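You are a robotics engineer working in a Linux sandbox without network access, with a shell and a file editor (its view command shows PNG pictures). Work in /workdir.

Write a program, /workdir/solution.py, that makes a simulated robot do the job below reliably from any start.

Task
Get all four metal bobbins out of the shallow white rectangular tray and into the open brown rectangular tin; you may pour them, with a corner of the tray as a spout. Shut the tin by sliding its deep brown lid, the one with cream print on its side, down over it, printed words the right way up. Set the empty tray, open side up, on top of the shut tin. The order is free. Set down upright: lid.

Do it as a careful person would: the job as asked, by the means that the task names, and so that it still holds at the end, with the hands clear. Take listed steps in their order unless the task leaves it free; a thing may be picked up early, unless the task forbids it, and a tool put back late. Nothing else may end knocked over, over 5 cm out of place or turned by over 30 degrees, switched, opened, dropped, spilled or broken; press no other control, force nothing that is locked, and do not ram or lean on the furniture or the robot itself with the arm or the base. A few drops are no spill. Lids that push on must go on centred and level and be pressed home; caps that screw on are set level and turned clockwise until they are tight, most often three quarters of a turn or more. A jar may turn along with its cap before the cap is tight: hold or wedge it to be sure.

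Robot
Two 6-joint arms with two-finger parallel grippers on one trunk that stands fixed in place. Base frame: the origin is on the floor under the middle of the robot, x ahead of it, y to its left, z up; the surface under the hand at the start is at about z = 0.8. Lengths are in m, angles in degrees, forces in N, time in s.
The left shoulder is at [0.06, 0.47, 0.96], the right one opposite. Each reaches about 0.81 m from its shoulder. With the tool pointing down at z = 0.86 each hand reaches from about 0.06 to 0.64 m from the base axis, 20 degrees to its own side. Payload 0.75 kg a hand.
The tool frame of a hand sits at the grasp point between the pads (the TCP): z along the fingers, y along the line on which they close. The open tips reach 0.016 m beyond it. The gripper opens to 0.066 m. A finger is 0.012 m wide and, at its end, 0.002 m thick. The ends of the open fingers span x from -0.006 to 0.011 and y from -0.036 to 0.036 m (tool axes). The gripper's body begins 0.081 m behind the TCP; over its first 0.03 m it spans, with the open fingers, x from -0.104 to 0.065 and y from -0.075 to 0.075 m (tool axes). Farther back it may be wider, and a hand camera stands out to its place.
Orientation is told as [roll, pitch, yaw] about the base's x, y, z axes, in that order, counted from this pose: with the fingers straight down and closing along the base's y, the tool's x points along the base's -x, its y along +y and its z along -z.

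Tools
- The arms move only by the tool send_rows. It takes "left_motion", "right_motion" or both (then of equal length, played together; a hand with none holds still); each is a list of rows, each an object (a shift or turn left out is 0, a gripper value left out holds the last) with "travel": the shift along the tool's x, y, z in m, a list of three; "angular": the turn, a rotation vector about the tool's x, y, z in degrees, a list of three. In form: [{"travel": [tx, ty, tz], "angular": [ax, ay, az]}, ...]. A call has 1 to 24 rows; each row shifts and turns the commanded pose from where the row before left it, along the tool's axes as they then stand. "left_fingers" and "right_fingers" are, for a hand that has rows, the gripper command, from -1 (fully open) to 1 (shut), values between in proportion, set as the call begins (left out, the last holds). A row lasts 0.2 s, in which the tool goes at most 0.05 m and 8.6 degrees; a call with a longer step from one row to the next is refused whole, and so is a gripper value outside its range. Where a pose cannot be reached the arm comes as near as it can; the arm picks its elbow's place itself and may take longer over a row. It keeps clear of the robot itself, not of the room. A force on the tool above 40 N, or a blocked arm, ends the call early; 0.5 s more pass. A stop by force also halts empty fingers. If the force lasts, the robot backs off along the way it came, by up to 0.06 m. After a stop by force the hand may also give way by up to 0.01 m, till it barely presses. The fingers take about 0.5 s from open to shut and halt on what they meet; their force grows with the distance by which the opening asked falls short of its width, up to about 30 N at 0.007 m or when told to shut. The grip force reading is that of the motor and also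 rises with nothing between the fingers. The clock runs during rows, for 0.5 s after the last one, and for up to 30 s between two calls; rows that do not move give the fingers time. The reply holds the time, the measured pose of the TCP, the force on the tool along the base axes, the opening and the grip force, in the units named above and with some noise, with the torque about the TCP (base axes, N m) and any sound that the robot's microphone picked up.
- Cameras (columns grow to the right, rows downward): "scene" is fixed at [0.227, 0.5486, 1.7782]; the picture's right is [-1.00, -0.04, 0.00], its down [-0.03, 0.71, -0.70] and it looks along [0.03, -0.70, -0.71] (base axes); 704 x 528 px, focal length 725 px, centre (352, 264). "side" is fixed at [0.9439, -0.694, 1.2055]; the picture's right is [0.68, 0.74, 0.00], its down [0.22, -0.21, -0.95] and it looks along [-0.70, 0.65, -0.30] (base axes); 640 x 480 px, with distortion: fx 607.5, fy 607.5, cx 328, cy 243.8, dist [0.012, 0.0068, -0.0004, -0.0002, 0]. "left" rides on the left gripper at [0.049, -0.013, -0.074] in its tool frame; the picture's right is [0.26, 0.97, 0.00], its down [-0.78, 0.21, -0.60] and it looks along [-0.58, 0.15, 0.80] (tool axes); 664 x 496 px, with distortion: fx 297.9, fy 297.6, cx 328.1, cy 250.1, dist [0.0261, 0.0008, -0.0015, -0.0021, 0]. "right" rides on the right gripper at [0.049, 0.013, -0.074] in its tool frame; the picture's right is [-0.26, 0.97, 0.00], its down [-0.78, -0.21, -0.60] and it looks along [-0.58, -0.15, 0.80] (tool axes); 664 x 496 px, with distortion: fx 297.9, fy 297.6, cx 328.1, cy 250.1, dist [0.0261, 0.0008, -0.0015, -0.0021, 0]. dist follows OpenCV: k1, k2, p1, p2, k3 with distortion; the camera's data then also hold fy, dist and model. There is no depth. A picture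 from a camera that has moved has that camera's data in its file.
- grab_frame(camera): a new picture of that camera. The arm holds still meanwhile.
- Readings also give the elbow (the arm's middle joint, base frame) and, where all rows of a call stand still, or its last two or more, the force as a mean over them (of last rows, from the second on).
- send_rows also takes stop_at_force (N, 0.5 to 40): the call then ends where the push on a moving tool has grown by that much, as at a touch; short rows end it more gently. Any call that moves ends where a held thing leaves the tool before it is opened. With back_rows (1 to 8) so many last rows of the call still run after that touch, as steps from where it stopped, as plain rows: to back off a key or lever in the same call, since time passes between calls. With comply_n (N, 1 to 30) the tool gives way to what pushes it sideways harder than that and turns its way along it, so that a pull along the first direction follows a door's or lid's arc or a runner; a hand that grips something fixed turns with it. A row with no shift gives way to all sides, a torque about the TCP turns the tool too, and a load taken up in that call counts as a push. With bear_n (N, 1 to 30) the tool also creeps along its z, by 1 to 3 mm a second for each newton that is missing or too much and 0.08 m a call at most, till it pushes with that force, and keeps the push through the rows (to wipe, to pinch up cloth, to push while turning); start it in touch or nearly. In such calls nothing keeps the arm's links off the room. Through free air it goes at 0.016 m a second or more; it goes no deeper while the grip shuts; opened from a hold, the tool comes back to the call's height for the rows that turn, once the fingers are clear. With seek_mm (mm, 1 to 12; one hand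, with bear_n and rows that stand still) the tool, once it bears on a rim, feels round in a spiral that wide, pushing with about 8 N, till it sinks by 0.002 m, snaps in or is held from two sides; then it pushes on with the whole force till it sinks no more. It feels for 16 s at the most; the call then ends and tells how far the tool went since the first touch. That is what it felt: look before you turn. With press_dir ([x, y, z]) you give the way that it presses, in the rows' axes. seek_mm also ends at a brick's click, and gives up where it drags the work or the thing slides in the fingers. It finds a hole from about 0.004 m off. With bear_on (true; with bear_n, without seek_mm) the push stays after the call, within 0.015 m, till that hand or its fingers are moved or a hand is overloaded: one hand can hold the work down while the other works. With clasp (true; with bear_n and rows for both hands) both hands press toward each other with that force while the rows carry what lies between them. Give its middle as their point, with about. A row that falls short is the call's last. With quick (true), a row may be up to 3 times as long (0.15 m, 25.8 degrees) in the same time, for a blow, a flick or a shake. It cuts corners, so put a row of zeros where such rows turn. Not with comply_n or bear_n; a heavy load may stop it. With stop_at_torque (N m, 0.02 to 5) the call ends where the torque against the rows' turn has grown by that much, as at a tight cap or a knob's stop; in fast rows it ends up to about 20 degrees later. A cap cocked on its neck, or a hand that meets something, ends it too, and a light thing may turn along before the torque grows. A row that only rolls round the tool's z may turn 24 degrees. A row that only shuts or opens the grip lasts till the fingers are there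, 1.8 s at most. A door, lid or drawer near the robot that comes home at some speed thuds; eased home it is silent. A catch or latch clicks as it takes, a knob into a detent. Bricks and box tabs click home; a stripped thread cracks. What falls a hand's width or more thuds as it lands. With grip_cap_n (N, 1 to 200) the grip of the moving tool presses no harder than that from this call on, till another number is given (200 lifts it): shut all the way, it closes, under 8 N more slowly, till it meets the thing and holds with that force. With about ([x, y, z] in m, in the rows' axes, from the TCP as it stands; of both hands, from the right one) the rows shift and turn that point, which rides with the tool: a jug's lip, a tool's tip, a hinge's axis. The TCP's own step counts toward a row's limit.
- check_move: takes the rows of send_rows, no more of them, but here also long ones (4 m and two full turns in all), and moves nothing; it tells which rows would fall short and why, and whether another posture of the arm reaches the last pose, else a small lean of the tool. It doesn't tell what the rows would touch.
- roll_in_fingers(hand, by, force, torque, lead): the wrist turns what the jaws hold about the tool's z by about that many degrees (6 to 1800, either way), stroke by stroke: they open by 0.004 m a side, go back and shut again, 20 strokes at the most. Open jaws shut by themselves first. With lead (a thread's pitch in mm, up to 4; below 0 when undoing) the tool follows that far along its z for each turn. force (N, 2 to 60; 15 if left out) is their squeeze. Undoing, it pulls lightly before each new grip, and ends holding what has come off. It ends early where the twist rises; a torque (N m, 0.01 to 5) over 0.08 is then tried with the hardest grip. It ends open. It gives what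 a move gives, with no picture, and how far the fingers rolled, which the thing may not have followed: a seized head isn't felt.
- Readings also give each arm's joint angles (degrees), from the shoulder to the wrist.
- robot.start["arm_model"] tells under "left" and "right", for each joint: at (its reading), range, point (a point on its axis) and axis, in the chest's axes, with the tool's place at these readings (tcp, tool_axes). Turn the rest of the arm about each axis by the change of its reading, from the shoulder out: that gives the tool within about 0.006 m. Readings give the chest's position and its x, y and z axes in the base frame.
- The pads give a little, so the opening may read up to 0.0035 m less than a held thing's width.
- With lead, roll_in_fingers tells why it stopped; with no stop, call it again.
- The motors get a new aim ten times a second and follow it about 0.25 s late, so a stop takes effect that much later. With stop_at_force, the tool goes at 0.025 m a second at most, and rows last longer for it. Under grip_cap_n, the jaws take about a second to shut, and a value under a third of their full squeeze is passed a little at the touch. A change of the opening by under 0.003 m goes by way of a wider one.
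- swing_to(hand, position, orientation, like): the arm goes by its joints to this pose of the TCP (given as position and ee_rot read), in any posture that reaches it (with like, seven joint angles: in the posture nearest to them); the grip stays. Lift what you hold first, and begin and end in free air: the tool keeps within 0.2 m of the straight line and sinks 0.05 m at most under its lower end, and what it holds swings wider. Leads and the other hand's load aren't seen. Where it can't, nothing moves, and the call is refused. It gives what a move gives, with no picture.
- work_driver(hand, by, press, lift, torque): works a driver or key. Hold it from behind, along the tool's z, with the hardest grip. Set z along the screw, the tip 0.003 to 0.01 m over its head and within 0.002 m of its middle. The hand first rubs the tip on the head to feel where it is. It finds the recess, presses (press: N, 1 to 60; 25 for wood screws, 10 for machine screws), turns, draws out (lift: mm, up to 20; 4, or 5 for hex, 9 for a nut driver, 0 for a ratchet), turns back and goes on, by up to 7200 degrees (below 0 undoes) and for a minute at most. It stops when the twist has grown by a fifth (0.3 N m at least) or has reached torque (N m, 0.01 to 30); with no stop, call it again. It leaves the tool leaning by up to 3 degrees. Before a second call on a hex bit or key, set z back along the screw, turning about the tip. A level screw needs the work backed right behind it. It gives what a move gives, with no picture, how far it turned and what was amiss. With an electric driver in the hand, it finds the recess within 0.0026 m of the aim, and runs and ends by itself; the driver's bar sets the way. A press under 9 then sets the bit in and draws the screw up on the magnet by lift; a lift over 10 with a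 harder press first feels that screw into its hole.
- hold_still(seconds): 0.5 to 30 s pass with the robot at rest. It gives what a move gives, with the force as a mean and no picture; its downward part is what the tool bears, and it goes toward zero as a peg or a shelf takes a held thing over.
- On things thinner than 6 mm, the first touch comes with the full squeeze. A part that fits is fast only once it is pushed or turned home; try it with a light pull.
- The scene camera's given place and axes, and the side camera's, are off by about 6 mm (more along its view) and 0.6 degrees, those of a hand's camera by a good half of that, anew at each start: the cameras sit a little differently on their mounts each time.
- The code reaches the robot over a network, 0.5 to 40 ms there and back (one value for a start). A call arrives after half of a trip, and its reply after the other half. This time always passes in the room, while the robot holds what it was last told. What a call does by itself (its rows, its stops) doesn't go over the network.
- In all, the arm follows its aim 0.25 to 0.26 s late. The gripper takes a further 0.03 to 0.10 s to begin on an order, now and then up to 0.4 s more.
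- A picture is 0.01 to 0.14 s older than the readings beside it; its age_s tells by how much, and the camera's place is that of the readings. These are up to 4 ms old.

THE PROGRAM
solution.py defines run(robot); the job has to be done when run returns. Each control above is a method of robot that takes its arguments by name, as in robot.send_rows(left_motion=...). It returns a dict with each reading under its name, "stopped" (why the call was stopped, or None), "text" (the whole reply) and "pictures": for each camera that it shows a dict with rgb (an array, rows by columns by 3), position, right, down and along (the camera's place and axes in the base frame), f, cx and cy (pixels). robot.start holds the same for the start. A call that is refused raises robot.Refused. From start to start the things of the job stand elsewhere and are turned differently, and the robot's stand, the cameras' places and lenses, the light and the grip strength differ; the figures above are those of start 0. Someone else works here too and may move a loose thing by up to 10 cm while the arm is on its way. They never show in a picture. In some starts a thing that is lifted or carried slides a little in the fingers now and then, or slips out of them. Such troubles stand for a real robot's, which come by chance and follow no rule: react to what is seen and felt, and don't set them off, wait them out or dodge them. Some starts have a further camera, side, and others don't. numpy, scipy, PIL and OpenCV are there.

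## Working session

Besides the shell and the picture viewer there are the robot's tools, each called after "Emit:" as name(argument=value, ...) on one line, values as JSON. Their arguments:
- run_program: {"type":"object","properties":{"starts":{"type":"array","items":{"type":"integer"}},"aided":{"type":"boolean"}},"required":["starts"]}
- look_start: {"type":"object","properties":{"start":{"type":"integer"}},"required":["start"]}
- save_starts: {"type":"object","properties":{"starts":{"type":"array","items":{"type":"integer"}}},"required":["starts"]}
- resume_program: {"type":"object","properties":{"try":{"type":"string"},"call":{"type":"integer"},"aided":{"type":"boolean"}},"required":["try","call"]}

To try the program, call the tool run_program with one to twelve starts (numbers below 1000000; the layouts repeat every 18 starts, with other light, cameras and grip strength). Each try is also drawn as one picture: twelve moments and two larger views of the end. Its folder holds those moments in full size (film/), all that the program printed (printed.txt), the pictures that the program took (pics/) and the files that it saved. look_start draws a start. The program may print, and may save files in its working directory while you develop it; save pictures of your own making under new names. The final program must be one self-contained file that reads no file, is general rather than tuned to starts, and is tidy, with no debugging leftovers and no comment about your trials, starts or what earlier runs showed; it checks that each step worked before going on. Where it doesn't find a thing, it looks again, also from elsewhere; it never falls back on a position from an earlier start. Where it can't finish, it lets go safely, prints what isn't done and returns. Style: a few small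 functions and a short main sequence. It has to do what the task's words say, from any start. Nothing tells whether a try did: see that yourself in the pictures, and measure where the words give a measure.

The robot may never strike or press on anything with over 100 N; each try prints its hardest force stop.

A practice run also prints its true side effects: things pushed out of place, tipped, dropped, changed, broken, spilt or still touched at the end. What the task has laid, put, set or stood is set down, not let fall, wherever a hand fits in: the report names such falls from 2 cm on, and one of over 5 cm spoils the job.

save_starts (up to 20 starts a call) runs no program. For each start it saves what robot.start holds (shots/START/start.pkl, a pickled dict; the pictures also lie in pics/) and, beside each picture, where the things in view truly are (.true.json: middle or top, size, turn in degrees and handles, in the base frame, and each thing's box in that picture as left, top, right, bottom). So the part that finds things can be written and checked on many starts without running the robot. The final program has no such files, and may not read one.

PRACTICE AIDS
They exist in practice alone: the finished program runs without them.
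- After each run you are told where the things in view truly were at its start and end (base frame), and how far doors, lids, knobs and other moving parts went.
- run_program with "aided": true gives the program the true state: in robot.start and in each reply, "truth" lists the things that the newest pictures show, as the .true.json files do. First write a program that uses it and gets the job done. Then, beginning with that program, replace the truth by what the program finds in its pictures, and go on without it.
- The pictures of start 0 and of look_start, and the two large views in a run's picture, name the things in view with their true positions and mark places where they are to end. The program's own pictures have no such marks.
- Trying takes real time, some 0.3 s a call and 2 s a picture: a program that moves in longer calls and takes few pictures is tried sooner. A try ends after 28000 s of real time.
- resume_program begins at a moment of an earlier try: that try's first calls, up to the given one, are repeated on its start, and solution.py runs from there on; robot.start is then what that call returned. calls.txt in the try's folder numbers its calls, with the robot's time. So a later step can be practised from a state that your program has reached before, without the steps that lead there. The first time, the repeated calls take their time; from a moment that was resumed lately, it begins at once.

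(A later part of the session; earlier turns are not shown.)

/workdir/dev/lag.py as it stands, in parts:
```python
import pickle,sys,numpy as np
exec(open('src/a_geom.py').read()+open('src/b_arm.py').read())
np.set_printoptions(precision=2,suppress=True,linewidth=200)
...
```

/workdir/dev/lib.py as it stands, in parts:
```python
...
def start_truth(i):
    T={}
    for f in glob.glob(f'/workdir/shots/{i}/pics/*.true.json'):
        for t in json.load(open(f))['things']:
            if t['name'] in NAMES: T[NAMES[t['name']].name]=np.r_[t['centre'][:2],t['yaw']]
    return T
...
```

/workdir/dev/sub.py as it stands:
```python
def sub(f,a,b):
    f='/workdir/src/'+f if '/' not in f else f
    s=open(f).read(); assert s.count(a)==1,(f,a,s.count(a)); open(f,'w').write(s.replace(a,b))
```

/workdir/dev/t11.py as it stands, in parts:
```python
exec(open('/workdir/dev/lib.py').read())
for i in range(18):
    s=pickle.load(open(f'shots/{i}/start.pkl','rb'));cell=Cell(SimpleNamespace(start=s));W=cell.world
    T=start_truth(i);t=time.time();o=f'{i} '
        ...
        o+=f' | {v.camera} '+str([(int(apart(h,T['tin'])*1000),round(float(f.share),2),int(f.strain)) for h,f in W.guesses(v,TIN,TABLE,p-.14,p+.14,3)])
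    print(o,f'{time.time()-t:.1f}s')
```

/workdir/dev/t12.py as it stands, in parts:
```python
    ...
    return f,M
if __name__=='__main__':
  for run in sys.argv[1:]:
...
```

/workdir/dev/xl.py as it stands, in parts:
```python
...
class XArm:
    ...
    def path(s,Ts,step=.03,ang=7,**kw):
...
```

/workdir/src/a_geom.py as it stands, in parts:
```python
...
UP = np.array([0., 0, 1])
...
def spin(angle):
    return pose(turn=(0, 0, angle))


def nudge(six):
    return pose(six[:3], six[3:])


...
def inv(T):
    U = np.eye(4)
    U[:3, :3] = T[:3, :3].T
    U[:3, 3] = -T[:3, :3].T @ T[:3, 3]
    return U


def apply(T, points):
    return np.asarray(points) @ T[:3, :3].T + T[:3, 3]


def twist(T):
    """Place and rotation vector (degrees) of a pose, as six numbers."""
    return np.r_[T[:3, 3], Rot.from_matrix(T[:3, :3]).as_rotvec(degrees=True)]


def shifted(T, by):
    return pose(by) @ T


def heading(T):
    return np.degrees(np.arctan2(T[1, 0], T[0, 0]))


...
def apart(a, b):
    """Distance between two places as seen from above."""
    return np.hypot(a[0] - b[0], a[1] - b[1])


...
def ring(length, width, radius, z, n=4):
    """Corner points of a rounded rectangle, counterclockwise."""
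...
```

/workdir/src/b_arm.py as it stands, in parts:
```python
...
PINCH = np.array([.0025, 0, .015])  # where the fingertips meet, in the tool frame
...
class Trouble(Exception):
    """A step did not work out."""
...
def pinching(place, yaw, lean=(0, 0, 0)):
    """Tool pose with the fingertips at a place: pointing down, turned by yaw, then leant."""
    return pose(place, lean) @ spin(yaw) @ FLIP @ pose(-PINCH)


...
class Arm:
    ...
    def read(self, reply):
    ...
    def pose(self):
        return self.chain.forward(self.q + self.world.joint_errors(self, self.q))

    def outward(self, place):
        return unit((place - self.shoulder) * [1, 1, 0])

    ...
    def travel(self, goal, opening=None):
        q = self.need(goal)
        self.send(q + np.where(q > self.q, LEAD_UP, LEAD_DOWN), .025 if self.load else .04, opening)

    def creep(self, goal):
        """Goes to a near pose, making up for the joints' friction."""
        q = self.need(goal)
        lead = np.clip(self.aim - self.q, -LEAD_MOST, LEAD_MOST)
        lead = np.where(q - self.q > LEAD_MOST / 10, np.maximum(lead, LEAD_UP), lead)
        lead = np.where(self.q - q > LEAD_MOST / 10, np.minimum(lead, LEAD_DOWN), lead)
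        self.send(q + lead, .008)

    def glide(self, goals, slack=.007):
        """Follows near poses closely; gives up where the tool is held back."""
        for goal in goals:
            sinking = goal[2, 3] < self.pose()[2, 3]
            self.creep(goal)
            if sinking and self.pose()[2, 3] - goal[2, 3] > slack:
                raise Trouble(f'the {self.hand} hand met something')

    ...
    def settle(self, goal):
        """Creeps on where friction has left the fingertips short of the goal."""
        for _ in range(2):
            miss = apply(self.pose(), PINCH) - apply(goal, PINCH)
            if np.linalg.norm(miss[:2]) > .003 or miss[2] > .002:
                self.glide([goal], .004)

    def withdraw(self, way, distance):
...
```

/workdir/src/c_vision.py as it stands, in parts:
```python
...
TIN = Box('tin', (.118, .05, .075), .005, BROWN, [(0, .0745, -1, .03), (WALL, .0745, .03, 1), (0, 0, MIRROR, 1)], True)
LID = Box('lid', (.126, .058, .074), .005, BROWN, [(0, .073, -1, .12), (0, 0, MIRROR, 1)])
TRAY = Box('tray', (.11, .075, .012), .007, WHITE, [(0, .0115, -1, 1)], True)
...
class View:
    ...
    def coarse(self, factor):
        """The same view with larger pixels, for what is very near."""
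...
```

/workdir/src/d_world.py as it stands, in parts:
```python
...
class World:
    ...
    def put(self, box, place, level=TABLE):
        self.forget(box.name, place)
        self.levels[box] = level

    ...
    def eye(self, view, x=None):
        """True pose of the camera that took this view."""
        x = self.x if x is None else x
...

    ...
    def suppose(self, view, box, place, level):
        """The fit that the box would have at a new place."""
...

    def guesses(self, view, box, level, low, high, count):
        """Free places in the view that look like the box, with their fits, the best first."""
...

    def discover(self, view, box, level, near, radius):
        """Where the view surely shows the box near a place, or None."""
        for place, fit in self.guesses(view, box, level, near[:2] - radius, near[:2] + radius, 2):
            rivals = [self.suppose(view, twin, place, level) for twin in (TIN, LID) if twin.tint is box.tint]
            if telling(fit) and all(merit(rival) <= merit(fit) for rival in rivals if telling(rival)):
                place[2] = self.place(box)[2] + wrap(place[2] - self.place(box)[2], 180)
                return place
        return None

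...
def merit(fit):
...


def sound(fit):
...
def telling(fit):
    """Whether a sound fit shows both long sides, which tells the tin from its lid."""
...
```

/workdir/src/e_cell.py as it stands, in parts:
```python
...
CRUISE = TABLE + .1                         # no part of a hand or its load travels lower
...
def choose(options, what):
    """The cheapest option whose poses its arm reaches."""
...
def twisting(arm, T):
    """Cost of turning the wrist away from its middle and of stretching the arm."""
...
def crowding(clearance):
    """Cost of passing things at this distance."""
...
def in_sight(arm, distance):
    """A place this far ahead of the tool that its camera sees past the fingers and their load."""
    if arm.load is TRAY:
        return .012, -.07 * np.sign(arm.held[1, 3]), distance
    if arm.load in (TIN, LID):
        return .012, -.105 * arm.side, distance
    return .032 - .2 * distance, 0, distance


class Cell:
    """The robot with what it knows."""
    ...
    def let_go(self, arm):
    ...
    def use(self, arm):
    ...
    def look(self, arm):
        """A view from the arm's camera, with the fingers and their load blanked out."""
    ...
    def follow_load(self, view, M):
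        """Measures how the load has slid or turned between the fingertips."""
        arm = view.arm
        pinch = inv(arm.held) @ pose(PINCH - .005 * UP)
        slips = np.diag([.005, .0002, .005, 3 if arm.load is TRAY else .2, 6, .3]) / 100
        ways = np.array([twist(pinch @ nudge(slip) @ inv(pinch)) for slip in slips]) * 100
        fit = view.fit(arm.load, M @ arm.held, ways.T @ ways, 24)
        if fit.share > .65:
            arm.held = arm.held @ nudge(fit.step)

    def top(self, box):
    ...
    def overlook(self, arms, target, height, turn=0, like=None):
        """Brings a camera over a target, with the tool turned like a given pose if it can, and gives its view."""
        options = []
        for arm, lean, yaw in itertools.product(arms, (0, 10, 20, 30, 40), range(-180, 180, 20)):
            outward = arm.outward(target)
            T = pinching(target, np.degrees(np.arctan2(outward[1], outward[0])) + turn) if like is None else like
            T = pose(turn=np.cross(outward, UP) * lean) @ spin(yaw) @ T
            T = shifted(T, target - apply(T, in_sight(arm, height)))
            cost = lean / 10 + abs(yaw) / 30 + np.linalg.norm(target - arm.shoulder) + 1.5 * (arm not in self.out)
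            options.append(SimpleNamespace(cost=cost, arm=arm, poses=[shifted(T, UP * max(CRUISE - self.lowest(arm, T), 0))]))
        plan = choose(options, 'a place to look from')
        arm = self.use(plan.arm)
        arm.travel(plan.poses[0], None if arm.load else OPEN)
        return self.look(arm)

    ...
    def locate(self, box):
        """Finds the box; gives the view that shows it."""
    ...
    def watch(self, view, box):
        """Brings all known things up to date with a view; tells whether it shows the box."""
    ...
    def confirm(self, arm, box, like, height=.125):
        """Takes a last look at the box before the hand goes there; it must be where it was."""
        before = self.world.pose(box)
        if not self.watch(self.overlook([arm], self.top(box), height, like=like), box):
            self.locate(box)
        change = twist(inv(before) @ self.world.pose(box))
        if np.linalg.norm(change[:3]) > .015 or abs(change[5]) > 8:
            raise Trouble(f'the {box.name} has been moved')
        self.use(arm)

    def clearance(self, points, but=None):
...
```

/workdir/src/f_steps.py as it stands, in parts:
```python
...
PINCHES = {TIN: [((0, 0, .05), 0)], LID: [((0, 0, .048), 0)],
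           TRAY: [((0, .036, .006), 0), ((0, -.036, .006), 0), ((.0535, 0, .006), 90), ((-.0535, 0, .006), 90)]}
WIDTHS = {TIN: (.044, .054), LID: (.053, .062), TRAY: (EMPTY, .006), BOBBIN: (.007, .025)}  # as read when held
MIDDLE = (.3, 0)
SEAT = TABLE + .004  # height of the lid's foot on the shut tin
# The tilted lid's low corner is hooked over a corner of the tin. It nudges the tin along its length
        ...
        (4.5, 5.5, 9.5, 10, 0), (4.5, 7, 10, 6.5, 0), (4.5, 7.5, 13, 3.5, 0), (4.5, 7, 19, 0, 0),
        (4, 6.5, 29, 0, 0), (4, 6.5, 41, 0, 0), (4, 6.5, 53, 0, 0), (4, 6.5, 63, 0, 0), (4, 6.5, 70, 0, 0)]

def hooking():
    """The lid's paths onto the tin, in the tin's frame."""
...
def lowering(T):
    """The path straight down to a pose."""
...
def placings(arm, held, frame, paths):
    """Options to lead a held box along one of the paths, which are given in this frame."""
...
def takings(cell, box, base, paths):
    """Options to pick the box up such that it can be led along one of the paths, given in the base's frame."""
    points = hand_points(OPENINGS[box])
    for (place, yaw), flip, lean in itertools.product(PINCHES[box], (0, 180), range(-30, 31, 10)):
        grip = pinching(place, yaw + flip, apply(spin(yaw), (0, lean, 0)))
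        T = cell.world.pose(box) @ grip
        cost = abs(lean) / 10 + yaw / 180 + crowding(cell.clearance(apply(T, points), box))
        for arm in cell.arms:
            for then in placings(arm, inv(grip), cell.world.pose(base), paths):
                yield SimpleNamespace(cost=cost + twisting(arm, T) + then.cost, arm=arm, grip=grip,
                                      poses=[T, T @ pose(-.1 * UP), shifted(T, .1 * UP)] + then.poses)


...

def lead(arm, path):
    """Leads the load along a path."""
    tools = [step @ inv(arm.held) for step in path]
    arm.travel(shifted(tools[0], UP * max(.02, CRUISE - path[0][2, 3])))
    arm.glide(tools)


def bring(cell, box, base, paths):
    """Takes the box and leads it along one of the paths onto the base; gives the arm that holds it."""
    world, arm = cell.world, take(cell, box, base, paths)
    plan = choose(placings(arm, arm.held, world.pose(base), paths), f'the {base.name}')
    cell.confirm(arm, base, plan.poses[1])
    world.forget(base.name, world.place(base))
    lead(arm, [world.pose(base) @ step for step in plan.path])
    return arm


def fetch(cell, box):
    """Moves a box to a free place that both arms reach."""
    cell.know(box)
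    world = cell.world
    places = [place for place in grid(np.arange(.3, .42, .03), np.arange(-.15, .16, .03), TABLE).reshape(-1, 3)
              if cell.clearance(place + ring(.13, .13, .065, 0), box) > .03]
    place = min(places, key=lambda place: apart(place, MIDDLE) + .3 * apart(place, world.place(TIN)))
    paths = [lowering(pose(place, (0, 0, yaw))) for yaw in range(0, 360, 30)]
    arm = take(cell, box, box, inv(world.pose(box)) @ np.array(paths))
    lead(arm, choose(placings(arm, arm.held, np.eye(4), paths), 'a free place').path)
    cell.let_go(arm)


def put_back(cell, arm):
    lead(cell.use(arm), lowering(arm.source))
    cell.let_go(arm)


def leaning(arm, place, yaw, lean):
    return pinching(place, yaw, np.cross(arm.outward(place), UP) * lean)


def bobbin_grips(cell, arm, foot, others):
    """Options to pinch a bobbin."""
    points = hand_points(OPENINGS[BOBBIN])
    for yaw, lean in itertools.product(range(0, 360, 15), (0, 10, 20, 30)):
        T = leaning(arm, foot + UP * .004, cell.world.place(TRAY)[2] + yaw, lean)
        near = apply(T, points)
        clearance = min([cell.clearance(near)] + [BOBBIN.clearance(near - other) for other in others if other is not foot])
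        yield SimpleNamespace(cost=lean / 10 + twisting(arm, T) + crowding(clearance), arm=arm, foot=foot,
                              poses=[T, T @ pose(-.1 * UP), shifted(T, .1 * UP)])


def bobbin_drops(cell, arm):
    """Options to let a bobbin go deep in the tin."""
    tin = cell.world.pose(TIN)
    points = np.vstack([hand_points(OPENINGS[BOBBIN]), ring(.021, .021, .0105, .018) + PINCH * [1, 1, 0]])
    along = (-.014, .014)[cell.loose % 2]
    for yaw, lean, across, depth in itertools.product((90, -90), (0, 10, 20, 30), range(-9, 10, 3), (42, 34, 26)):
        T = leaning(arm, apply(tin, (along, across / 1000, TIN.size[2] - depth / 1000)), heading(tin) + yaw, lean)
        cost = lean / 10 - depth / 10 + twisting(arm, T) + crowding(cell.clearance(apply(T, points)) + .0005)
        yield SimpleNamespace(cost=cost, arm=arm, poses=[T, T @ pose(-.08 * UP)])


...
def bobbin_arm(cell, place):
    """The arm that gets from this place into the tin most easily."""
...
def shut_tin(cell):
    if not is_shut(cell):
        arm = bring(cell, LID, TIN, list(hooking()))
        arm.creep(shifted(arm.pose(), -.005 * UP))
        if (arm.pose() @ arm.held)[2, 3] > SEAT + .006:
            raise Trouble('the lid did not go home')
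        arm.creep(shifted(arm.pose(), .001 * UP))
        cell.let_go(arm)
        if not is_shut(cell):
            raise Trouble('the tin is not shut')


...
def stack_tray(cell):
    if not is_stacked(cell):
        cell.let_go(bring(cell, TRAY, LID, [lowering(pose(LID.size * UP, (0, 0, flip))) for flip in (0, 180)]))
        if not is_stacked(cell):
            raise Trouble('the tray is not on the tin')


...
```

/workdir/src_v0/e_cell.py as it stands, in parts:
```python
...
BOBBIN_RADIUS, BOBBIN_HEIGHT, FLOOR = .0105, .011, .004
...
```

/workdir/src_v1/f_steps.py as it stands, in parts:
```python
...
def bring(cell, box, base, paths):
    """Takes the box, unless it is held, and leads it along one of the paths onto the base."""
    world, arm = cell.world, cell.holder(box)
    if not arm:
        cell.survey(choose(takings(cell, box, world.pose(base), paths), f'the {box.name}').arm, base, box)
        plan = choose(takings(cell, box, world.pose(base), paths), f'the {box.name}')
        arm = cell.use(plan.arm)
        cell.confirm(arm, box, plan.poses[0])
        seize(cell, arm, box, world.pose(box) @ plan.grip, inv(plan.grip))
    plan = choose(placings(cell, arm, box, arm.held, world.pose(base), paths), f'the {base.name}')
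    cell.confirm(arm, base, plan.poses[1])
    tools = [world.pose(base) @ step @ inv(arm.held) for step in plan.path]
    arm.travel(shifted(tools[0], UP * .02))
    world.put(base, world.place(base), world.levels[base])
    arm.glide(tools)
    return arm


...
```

```bash
cd /workdir; python3 - <<'E'
exec(open('/workdir/dev/sub.py').read())
sub('e_cell.py','''        slips = np.diag([.005, .0002, .005, 3 if arm.load is TRAY else .2, 6, .3]) / 100
        ways = np.array([twist(pinch @ nudge(slip) @ inv(pinch)) for slip in slips]) * 100
        fit = view.fit(arm.load, M @ arm.held, ways.T @ ways, 24)
        if fit.share > .65:
''','''        slips = np.diag([.005, .0005, .006, 3 if arm.load is TRAY else .3, 6, .5]) / 100
        ways = np.array([twist(pinch @ nudge(slip) @ inv(pinch)) for slip in slips]) * 100
        view = view.coarse(2)
        fit = max((view.fit(arm.load, M @ arm.held, ways.T @ ways, 14, sunk * ways[2] + turned * ways[4])
                   for sunk in (0, .8, 1.6) for turned in (0, -1.2, 1.2)), key=merit)
        if fit.share > .55:
''')
sub('e_cell.py',"return .012, -.105 * arm.side, distance","return .012, -.125 * arm.side, distance")
sub('e_cell.py',"1.5 * (arm not in self.out)","4 * (arm not in self.out)")
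sub('e_cell.py','''        if not self.watch(self.overlook([arm], self.top(box), height, like=like), box):
            self.locate(box)
''','''        if not self.watch(self.overlook([arm], self.top(box), height, like=like), box):
            self.locate(box)
            self.watch(self.overlook([arm], self.top(box), height + .02, like=like), box)
''')
sub('e_cell.py',"""            raise Trouble(f'the {box.name} has been moved')
        self.use(arm)
""","""            raise Trouble(f'the {box.name} has been moved')
""")
sub('d_world.py','''        """Where the view surely shows the box near a place, or None."""
        for place, fit in self.guesses(view, box, level, near[:2] - radius, near[:2] + radius, 2):
            rivals = [self.suppose(view, twin, place, level) for twin in (TIN, LID) if twin.tint is box.tint]
            if telling(fit) and all(merit(rival) <= merit(fit) for rival in rivals if telling(rival)):
''','''        """Where the view surely shows the box near a place, or None."""
        for place, fit in self.guesses(view, box, level, near[:2] - radius, near[:2] + radius, 2):
            rivals = [self.suppose(view, twin, place, level) for twin in (TIN, LID) if twin.tint is box.tint]
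            sure = telling(fit) and all(merit(rival) <= merit(fit) for rival in rivals if telling(rival))
            if sure or sound(fit) and self.levels.get(box) == level and apart(place, self.place(box)) < .04:
''')
sub('b_arm.py','''        for _ in range(2):
            miss = apply(self.pose(), PINCH) - apply(goal, PINCH)
            if np.linalg.norm(miss[:2]) > .003 or miss[2] > .002:
                self.glide([goal], .004)
''','''        miss = apply(self.pose(), PINCH) - apply(goal, PINCH)
        if np.linalg.norm(miss[:2]) > .003 or miss[2] > .004:
            self.glide([goal])
''')
sub('b_arm.py',"def glide(self, goals, slack=.007):","def glide(self, goals):")
sub('b_arm.py',"> slack:","> .007:")
sub('f_steps.py',"TRAY: [((0, .036, .006), 0), ((0, -.036, .006), 0), ((.0535, 0, .006), 90), ((-.0535, 0, .006), 90)]}","TRAY: [((0, .036, .003), 0), ((0, -.036, .003), 0), ((.0535, 0, .003), 90), ((-.0535, 0, .003), 90)]}")
sub('f_steps.py',"(4, 6.5, 63, 0, 0), (4, 6.5, 70, 0, 0)]","(4, 6.5, 63, 0, 0), (4, 6.5, 70, 0, 0), (4, 6.5, 75, 0, 0)]")
sub('f_steps.py','''def lead(arm, path):
    """Leads the load along a path."""
    tools = [step @ inv(arm.held) for step in path]
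    arm.travel(shifted(tools[0], UP * max(.02, CRUISE - path[0][2, 3])))
    arm.glide(tools)
''','''def set_down(cell, arm, path):
    """Leads the load along a path and lets it go where it rests at the end."""
    arm.travel(shifted(path[0], UP * max(.02, CRUISE - path[0][2, 3])) @ inv(arm.held))
    cell.look(arm)
    try:
        arm.glide([step @ inv(arm.held) for step in path])
    except Trouble:
        if (arm.pose() @ arm.held)[2, 3] > path[-1][2, 3] + .018:
            raise
    cell.let_go(arm)
''')
sub('f_steps.py','''onto the base; gives the arm that holds it."""''','''onto the base."""''')
sub('f_steps.py','''    lead(arm, [world.pose(base) @ step for step in plan.path])
    return arm
''','''    set_down(cell, arm, world.pose(base) @ np.array(plan.path))
''')
sub('f_steps.py','''    lead(arm, choose(placings(arm, arm.held, np.eye(4), paths), 'a free place').path)
    cell.let_go(arm)
''','''    set_down(cell, arm, choose(placings(arm, arm.held, np.eye(4), paths), 'a free place').path)
''')
sub('f_steps.py','''    lead(cell.use(arm), lowering(arm.source))
    cell.let_go(arm)
''','''    set_down(cell, cell.use(arm), lowering(arm.source))
''')
sub('f_steps.py','''        arm = bring(cell, LID, TIN, list(hooking()))
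        arm.creep(shifted(arm.pose(), -.005 * UP))
        if (arm.pose() @ arm.held)[2, 3] > SEAT + .006:
            raise Trouble('the lid did not go home')
        arm.creep(shifted(arm.pose(), .001 * UP))
        cell.let_go(arm)
''','''        bring(cell, LID, TIN, list(hooking()))
''')
sub('f_steps.py',"cell.let_go(bring(cell, TRAY, LID, [lowering(pose(LID.size * UP, (0, 0, flip))) for flip in (0, 180)]))","bring(cell, TRAY, LID, [lowering(pose(LID.size * UP, (0, 0, flip))) for flip in (0, 180)])")
sub('f_steps.py','''def leaning(arm, place, yaw, lean):
    return pinching(place, yaw, np.cross(arm.outward(place), UP) * lean)


''','')
sub('f_steps.py','''    for yaw, lean in itertools.product(range(0, 360, 15), (0, 10, 20, 30)):
        T = leaning(arm, foot + UP * .004, cell.world.place(TRAY)[2] + yaw, lean)
''','''    for yaw, lean in itertools.product(cell.world.place(TRAY)[2] + np.arange(0, 360, 15), LEANS):
        T = pinching(foot + UP * (.001 + abs(lean) / 15000), yaw, apply(spin(yaw), (0, lean, 0)))
''')
sub('f_steps.py',"cost=lean / 10 + twisting(arm, T) + crowding(clearance)","cost=abs(lean) / 10 + twisting(arm, T) + crowding(clearance)")
sub('f_steps.py',"(0, 180), range(-30, 31, 10)):","(0, 180), LEANS):")
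sub('f_steps.py',"MIDDLE = (.3, 0)\n","LEANS = range(-40, 41, 10)  # about the line on which the fingers close\nMIDDLE = (.3, 0)\n")
sub('f_steps.py','''(0, 10, 20, 30), range(-9, 10, 3), (42, 34, 26)):
        T = leaning(arm, apply(tin, (along, across / 1000, TIN.size[2] - depth / 1000)), heading(tin) + yaw, lean)
''','''range(0, 41, 10), range(-9, 10, 3), (42, 34, 26, 18)):
        place = apply(tin, (along, across / 1000, TIN.size[2] - depth / 1000))
        T = pinching(place, heading(tin) + yaw, np.cross(arm.outward(place), UP) * lean)
''')
sub('f_steps.py',"ring(.021, .021, .0105, .018)","ring(.021, .021, .0105, .016)")
E
sh dev/build.sh; cat > dev/t7.py <<'E'
exec(open('/workdir/dev/lib.py').read())
def lean(T): return np.degrees(np.arccos(-T[2,2]))
def plan(cell,T):
    W=cell.world;W.levels={};o='';ok=[]
    for b in (TIN,LID,TRAY): W.put(b,T[b.name])
    try:
        feet=[apply(W.pose(TRAY),(a*.025,b*.017,FLOOR)) for a in(1,-1) for b in(1,-1)]
        arm=bobbin_arm(cell,np.mean(feet,0));d=choose(bobbin_drops(cell,arm),'drop');o+=f'{arm.hand} drop {d.cost:.1f} lean {lean(d.poses[0]):.0f} z {apply(d.poses[0],PINCH)[2]:.3f} '
        g=[choose(bobbin_grips(cell,arm,f,feet),'bobbin') for f in feet]
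        o+=str([(round(float(p.cost),1),round(lean(p.poses[0]))) for p in g])
    except Trouble as e: o+='!!'+str(e)
    try:
        p=choose(takings(cell,LID,TIN,list(hooking())),'lid');o+=f' | lid {p.arm.hand} {p.cost:.1f} lean {lean(p.grip):.0f}'
    except Trouble as e: o+=' | !!'+str(e)
    W.put(LID,T['tin'],SEAT);del W.levels[TIN]
    try:
        p=choose(takings(cell,TRAY,LID,[lowering(pose(LID.size*UP,(0,0,f))) for f in(0,180)]),'tray');o+=f' | tray {p.arm.hand} {p.cost:.1f} lean {lean(p.grip):.0f} {apply(p.grip,PINCH)[:2]}'
    except Trouble as e: o+=' | !!'+str(e)
    return o
if __name__=='__main__':
  for i in range(18):
    s=pickle.load(open(f'shots/{i}/start.pkl','rb'));cell=Cell(SimpleNamespace(start=s));t=time.time()
    print(i,plan(cell,start_truth(i)),f'{time.time()-t:.1f}s')
E
python3 dev/t7.py
```

```text
1245 solution.py
0 right drop -2.8 lean 0 z 0.841 [(0.5, 0), (0.7, 0), (0.5, 0), (0.5, 0)] | lid right 0.4 lean 0 | tray right 0.2 lean 0 [ 0.   -0.04] 3.2s
1 left drop -0.9 lean 10 z 0.849 [(0.5, 0), (0.6, 0), (0.5, 0), (0.5, 0)] | lid right 0.6 lean 0 | tray left 1.4 lean 0 [ 0.   -0.04] 3.5s
2 left drop -2.7 lean 0 z 0.841 [(0.5, 0), (0.5, 0), (0.5, 0), (0.5, 0)] | lid right 1.8 lean 10 | tray left 0.2 lean 0 [ 0.   -0.04] 3.1s
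3 left drop -1.1 lean 10 z 0.849 [(0.5, 0), (0.5, 0), (0.5, 0), (0.5, 0)] | lid right 3.5 lean 30 | tray left 1.4 lean 0 [ 0.   -0.04] 3.1s
4 left drop 1.6 lean 20 z 0.857 [(0.5, 0), (0.5, 0), (0.5, 0), (0.5, 0)] | lid right 1.6 lean 0 | tray right 2.9 lean 20 [ 0.   -0.04] 3.4s
5 left drop -2.1 lean 0 z 0.841 [(0.5, 0), (0.5, 0), (0.5, 0), (0.5, 0)] | lid right 1.7 lean 0 | tray left 1.4 lean 0 [0.05 0.  ] 3.0s
6 right drop -2.6 lean 0 z 0.841 [(1.4, 0), (1.1, 0), (3.4, 20), (5.4, 20)] | lid right 0.0 lean 0 | tray right 0.9 lean 0 [ 0.   -0.04] 3.2s
7 left drop -0.6 lean 10 z 0.849 [(0.6, 0), (0.6, 0), (0.5, 0), (0.6, 0)] | lid right 2.5 lean 10 | tray right 2.4 lean 20 [ 0.   -0.04] 3.3s
8 left drop -2.0 lean 0 z 0.841 [(3.4, 30), (3.3, 10), (0.5, 0), (0.5, 0)] | lid right 3.2 lean 20 | tray left 0.9 lean 0 [-0.05  0.  ] 3.2s
9 left drop 1.1 lean 10 z 0.857 [(0.5, 0), (0.5, 0), (0.5, 0), (0.5, 0)] | lid right 2.3 lean 10 | tray left 2.8 lean 20 [0.05 0.  ] 3.0s
10 right drop -3.1 lean 0 z 0.841 [(1.1, 0), (0.5, 0), (2.2, 10), (2.2, 0)] | lid right 0.8 lean 0 | tray right 0.9 lean 0 [0.05 0.  ] 3.1s
11 right drop -2.7 lean 0 z 0.841 [(0.5, 0), (0.5, 0), (1.8, 10), (1.0, 0)] | lid right 0.4 lean 0 | tray right 0.1 lean 0 [ 0.   -0.04] 3.2s
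12 right drop -3.1 lean 0 z 0.841 [(1.2, 0), (0.9, 0), (3.2, 20), (4.3, 10)] | lid right 0.9 lean 0 | tray right 0.8 lean 0 [0.05 0.  ] 3.4s
13 right drop -3.0 lean 0 z 0.841 [(1.0, 0), (0.5, 0), (2.1, 10), (1.4, 0)] | lid right 0.3 lean 0 | tray right 0.5 lean 0 [ 0.   -0.04] 3.3s
14 left drop -3.1 lean 0 z 0.841 [(0.6, 0), (0.6, 0), (0.5, 0), (0.6, 0)] | lid right 0.1 lean 0 | tray left 0.7 lean 0 [-0.05  0.  ] 3.7s
15 right drop -3.1 lean 0 z 0.841 [(0.8, 0), (0.6, 0), (2.1, 10), (1.4, 0)] | lid right 0.8 lean 0 | tray right 0.7 lean 0 [0.05 0.  ] 3.6s
16 left drop -0.9 lean 10 z 0.841 [(0.6, 0), (0.5, 0), (0.5, 0), (0.5, 0)] | lid right 1.2 lean 0 | tray left 2.7 lean 0 [0.   0.04] 3.6s
17 right drop -2.9 lean 0 z 0.841 [(1.5, 0), (1.1, 0), (3.4, 20), (5.8, 20)] | lid right 0.3 lean 0 | tray right 1.1 lean 0 [ 0.   -0.04] 3.4s
```

```bash
cd /workdir && ls && ls runs | tail -20 && wc -l src/* && cat src/a_geom.py src/b_arm.py
```

```text
__pycache__
dev
pics
runs
shots
solution.py
src
src_v0
src_v1
start0
002_start1
003_start12
003_start4
004_start12
005_start12
006_start12
007_start0
008_start3
008_start4
008_start8
009_start3
009_start4
009_start8
   80 src/a_geom.py
  188 src/b_arm.py
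  243 src/c_vision.py
  153 src/d_world.py
  214 src/e_cell.py
  288 src/f_steps.py
 1166 total
import contextlib
import copy
import itertools
from types import SimpleNamespace

import cv2
import numpy as np
from scipy.spatial.transform import Rotation as Rot

TABLE = 0.8
UP = np.array([0., 0, 1])


# ---------------------------------------------------------------- poses

def pose(p=(0, 0, 0), turn=(0, 0, 0)):
    """4x4 pose from a place and a rotation vector in degrees."""
    T = np.eye(4)
    T[:3, :3] = cv2.Rodrigues(np.radians(np.array(turn, float)))[0]
    T[:3, 3] = p
    return T


def spin(angle):
    return pose(turn=(0, 0, angle))


def nudge(six):
    return pose(six[:3], six[3:])


def unit(vectors):
    return vectors / (np.linalg.norm(vectors, axis=-1, keepdims=True) + 1e-12)


def inv(T):
    U = np.eye(4)
    U[:3, :3] = T[:3, :3].T
    U[:3, 3] = -T[:3, :3].T @ T[:3, 3]
    return U


def apply(T, points):
    return np.asarray(points) @ T[:3, :3].T + T[:3, 3]


def twist(T):
    """Place and rotation vector (degrees) of a pose, as six numbers."""
    return np.r_[T[:3, 3], Rot.from_matrix(T[:3, :3]).as_rotvec(degrees=True)]


def shifted(T, by):
    return pose(by) @ T


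def heading(T):
    return np.degrees(np.arctan2(T[1, 0], T[0, 0]))


def wrap(angle, period=360):
    return (angle + period / 2) % period - period / 2


def apart(a, b):
    """Distance between two places as seen from above."""
    return np.hypot(a[0] - b[0], a[1] - b[1])


def grid(xs, ys, z):
    return np.stack(np.meshgrid(xs, ys, [z], indexing='ij'), -1)[:, :, 0]


def ring(length, width, radius, z, n=4):
    """Corner points of a rounded rectangle, counterclockwise."""
    out = []
    for k, (sx, sy) in enumerate([(1, 1), (-1, 1), (-1, -1), (1, -1)]):
        a = np.linspace(0, np.pi / 2, n) + k * np.pi / 2
        out.append(np.c_[sx * (length / 2 - radius) + radius * np.cos(a),
                         sy * (width / 2 - radius) + radius * np.sin(a), np.full(n, z)])
    return np.vstack(out)


# ---------------------------------------------------------------- arms

JOINTS = [0, 1, 3, 4, 5, 6]
FLIP = np.diag([-1., 1, -1, 1])
OPEN, EMPTY = .066, .001  # the widest opening, and one below which nothing is held
PINCH = np.array([.0025, 0, .015])  # where the fingertips meet, in the tool frame
# How far a joint's aim leads it while it turns up, and down, and the most that is ever asked.
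LEAD_UP = np.array([.08, .15, .15, 0, 0, .15])
LEAD_DOWN = np.array([-.08, -1, 0, -.1, -.1, -.15])
LEAD_MOST = np.array([.7, 3, 2.2, 1.2, 1.5, 1])


class Trouble(Exception):
    """A step did not work out."""


class OutOfReach(Trouble):
    """No arm can do what a step needs."""


def pinching(place, yaw, lean=(0, 0, 0)):
    """Tool pose with the fingertips at a place: pointing down, turned by yaw, then leant."""
    return pose(place, lean) @ spin(yaw) @ FLIP @ pose(-PINCH)


class Chain:
    """Kinematics of one arm; angles are in degrees."""

    def __init__(self, start, hand):
        model = start['arm_model'][hand]
        chest = pose(start['chest position'])
        chest[:3, :3] = np.array(start['chest axes']).T
        self.zero = np.array(model['at'])[JOINTS]
        self.limits = np.array(model['range'])[JOINTS]
        self.points = apply(chest, model['point'])[JOINTS]
        axes = np.array(model['axis'])[JOINTS] @ chest[:3, :3].T
        self.axes = axes / np.linalg.norm(axes, axis=1)[:, None]
        self.tool = pose(apply(chest, model['tcp']))
        self.tool[:3, :3] = Rot.from_matrix(chest[:3, :3] @ np.array(model['tool_axes']).T).as_matrix()

    def links(self, q):
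        """Tool pose, and the point and axis of each joint."""
        T, points, axes = np.eye(4), [], []
        for point, axis, angle in zip(self.points, self.axes, q - self.zero):
            points.append(apply(T, point))
            axes.append(T[:3, :3] @ axis)
            turn = pose(turn=axis * angle)
            turn[:3, 3] = point - turn[:3, :3] @ point
            T = T @ turn
        return T @ self.tool, np.array(points), np.array(axes)

    def forward(self, q):
        return self.links(q)[0]

    def inverse(self, goal, q):
        """Joint angles near q that give this tool pose, or None."""
        for _ in range(25):
            T, points, axes = self.links(q)
            miss = np.r_[goal[:3, 3] - T[:3, 3], cv2.Rodrigues(goal[:3, :3] @ T[:3, :3].T)[0][:, 0]]
            if np.abs(miss).max() < 2e-5:
                return q
            J = np.c_[np.cross(axes, T[:3, 3] - points), axes].T
            step = np.degrees(np.linalg.solve(J.T @ J + 1e-7 * np.eye(6), J.T @ miss))
            q = q + step / max(1, np.abs(step).max() / 25)
        return None


class Arm:
    """One arm, moved by true tool poses; the world knows its errors."""

    def __init__(self, robot, world, hand):
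        self.robot, self.world, self.hand = robot, world, hand
        self.chain = Chain(robot.start, hand)
        self.shoulder = self.chain.points[1]
        self.side = 1 if hand == 'left' else -1
        self.read(robot.start)
        self.aim = self.q
        self.opening = OPEN   # as last ordered
        self.load = None      # the thing in the fingers
        self.held = None      # its pose in the tool frame
        self.source = None    # and where it stood
        self.calibrated = False

    def read(self, reply):
        T = pose(reply[self.hand + '_position'])
        T[:3, :3] = Rot.from_euler('xyz', reply[self.hand + '_ee_rot'], degrees=True).as_matrix() @ FLIP[:3, :3]
        angles = np.array(reply[self.hand + '_joint angles'])[JOINTS]
        finer = self.chain.inverse(T, angles)
        self.q = angles if finer is None else finer
        self.width = reply[self.hand + '_width']
        self.push = reply[self.hand + '_ft_force'][2]

    def pose(self):
        return self.chain.forward(self.q + self.world.joint_errors(self, self.q))

    def outward(self, place):
        return unit((place - self.shoulder) * [1, 1, 0])

    def solve(self, goal, spare=0):
        """Joint readings that put the tool at the goal, with so many degrees to spare, or None."""
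        wrist = apply(goal, [0, 0, -.2]) - self.shoulder
        if np.linalg.norm(wrist) > .602 - spare / 1000:
            return None
        waist = np.degrees(np.arctan2(wrist[1], wrist[0]))
        q = self.chain.inverse(goal, np.array([waist, 20, 75, 0, 90, wrap(waist - heading(goal @ FLIP))]))
        if q is None:
            return None
        q[5] = wrap(q[5])
        q = q - self.world.joint_errors(self, q)
        low, high = self.chain.limits.T
        return q if q[2] > 18 and abs(q[3]) < 80 and np.all((q > low + 3 + spare) & (q < high - 3 - spare)) else None

    def need(self, goal):
        q = self.solve(goal)
        if q is None:
            raise OutOfReach(f'the {self.hand} arm does not reach')
        return q

    def command(self, rows, opening):
        """Plays rows; the fingers go to the opening meanwhile, unless that is None."""
        order = {self.hand + '_motion': rows}
        if opening not in (None, self.opening):
            order[self.hand + '_fingers'], self.opening = 1 - 2 * opening / OPEN, opening
        reply = self.robot.send_rows(**order)
        self.read(reply)
        if reply['stopped'] or 'out of reach' in reply['text']:
            self.aim = self.q
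            raise Trouble(reply['stopped'] or f'the {self.hand} arm fell short')

    def send(self, aim, pace, opening=None):
        """Turns the joints evenly to a new aim, by at most `pace` metres a row."""
        change = twist(inv(self.chain.forward(self.aim)) @ self.chain.forward(aim))
        count = int(max(np.linalg.norm(change[:3]) / pace, np.abs(aim - self.aim).max() / (pace * 180))) + 1
        while True:
            path = [self.chain.forward(q) for q in np.linspace(self.aim, aim, count + 1)]
            steps = np.array([twist(inv(a) @ b) for a, b in zip(path, path[1:])])
            if np.linalg.norm(steps[:, :3], axis=1).max() < .049 and np.linalg.norm(steps[:, 3:], axis=1).max() < 8.4:
                break
            count += 1
        rows = [{'travel': step[:3].tolist(), 'angular': step[3:].tolist()} for step in steps]
        for first in range(0, count, 24):
            self.command(rows[first:first + 24], opening)
        self.aim = aim
        if self.load and self.width < EMPTY:
            raise Trouble(f'the {self.load.name} has slipped out')

    def travel(self, goal, opening=None):
        q = self.need(goal)
        self.send(q + np.where(q > self.q, LEAD_UP, LEAD_DOWN), .025 if self.load else .04, opening)

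    def creep(self, goal):
        """Goes to a near pose, making up for the joints' friction."""
        q = self.need(goal)
        lead = np.clip(self.aim - self.q, -LEAD_MOST, LEAD_MOST)
        lead = np.where(q - self.q > LEAD_MOST / 10, np.maximum(lead, LEAD_UP), lead)
        lead = np.where(self.q - q > LEAD_MOST / 10, np.minimum(lead, LEAD_DOWN), lead)
        self.send(q + lead, .008)

    def glide(self, goals):
        """Follows near poses closely; gives up where the tool is held back."""
        for goal in goals:
            sinking = goal[2, 3] < self.pose()[2, 3]
            self.creep(goal)
            if sinking and self.pose()[2, 3] - goal[2, 3] > .007:
                raise Trouble(f'the {self.hand} hand met something')

    def approach(self, goal, way, distance, opening=None):
        """Comes to the goal from so far along this way."""
        self.travel(shifted(goal, way * distance), opening)
        self.glide([shifted(goal, way * part) for part in (.07, .052, .036, .022, .01, 0) if part < distance - .008])

    def settle(self, goal):
        """Creeps on where friction has left the fingertips short of the goal."""
        miss = apply(self.pose(), PINCH) - apply(goal, PINCH)
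        if np.linalg.norm(miss[:2]) > .003 or miss[2] > .004:
            self.glide([goal])

    def withdraw(self, way, distance):
        start = self.pose()
        while self.solve(shifted(start, way * distance)) is None and way @ self.outward(start[:3, 3]) > -1:
            way = way - .2 * self.outward(start[:3, 3])
        self.glide([shifted(start, way * part) for part in (.006, .018, .035) if part < distance])
        self.travel(shifted(start, way * distance))

    def grip(self, opening):
        self.command([{}, {}], opening)
```

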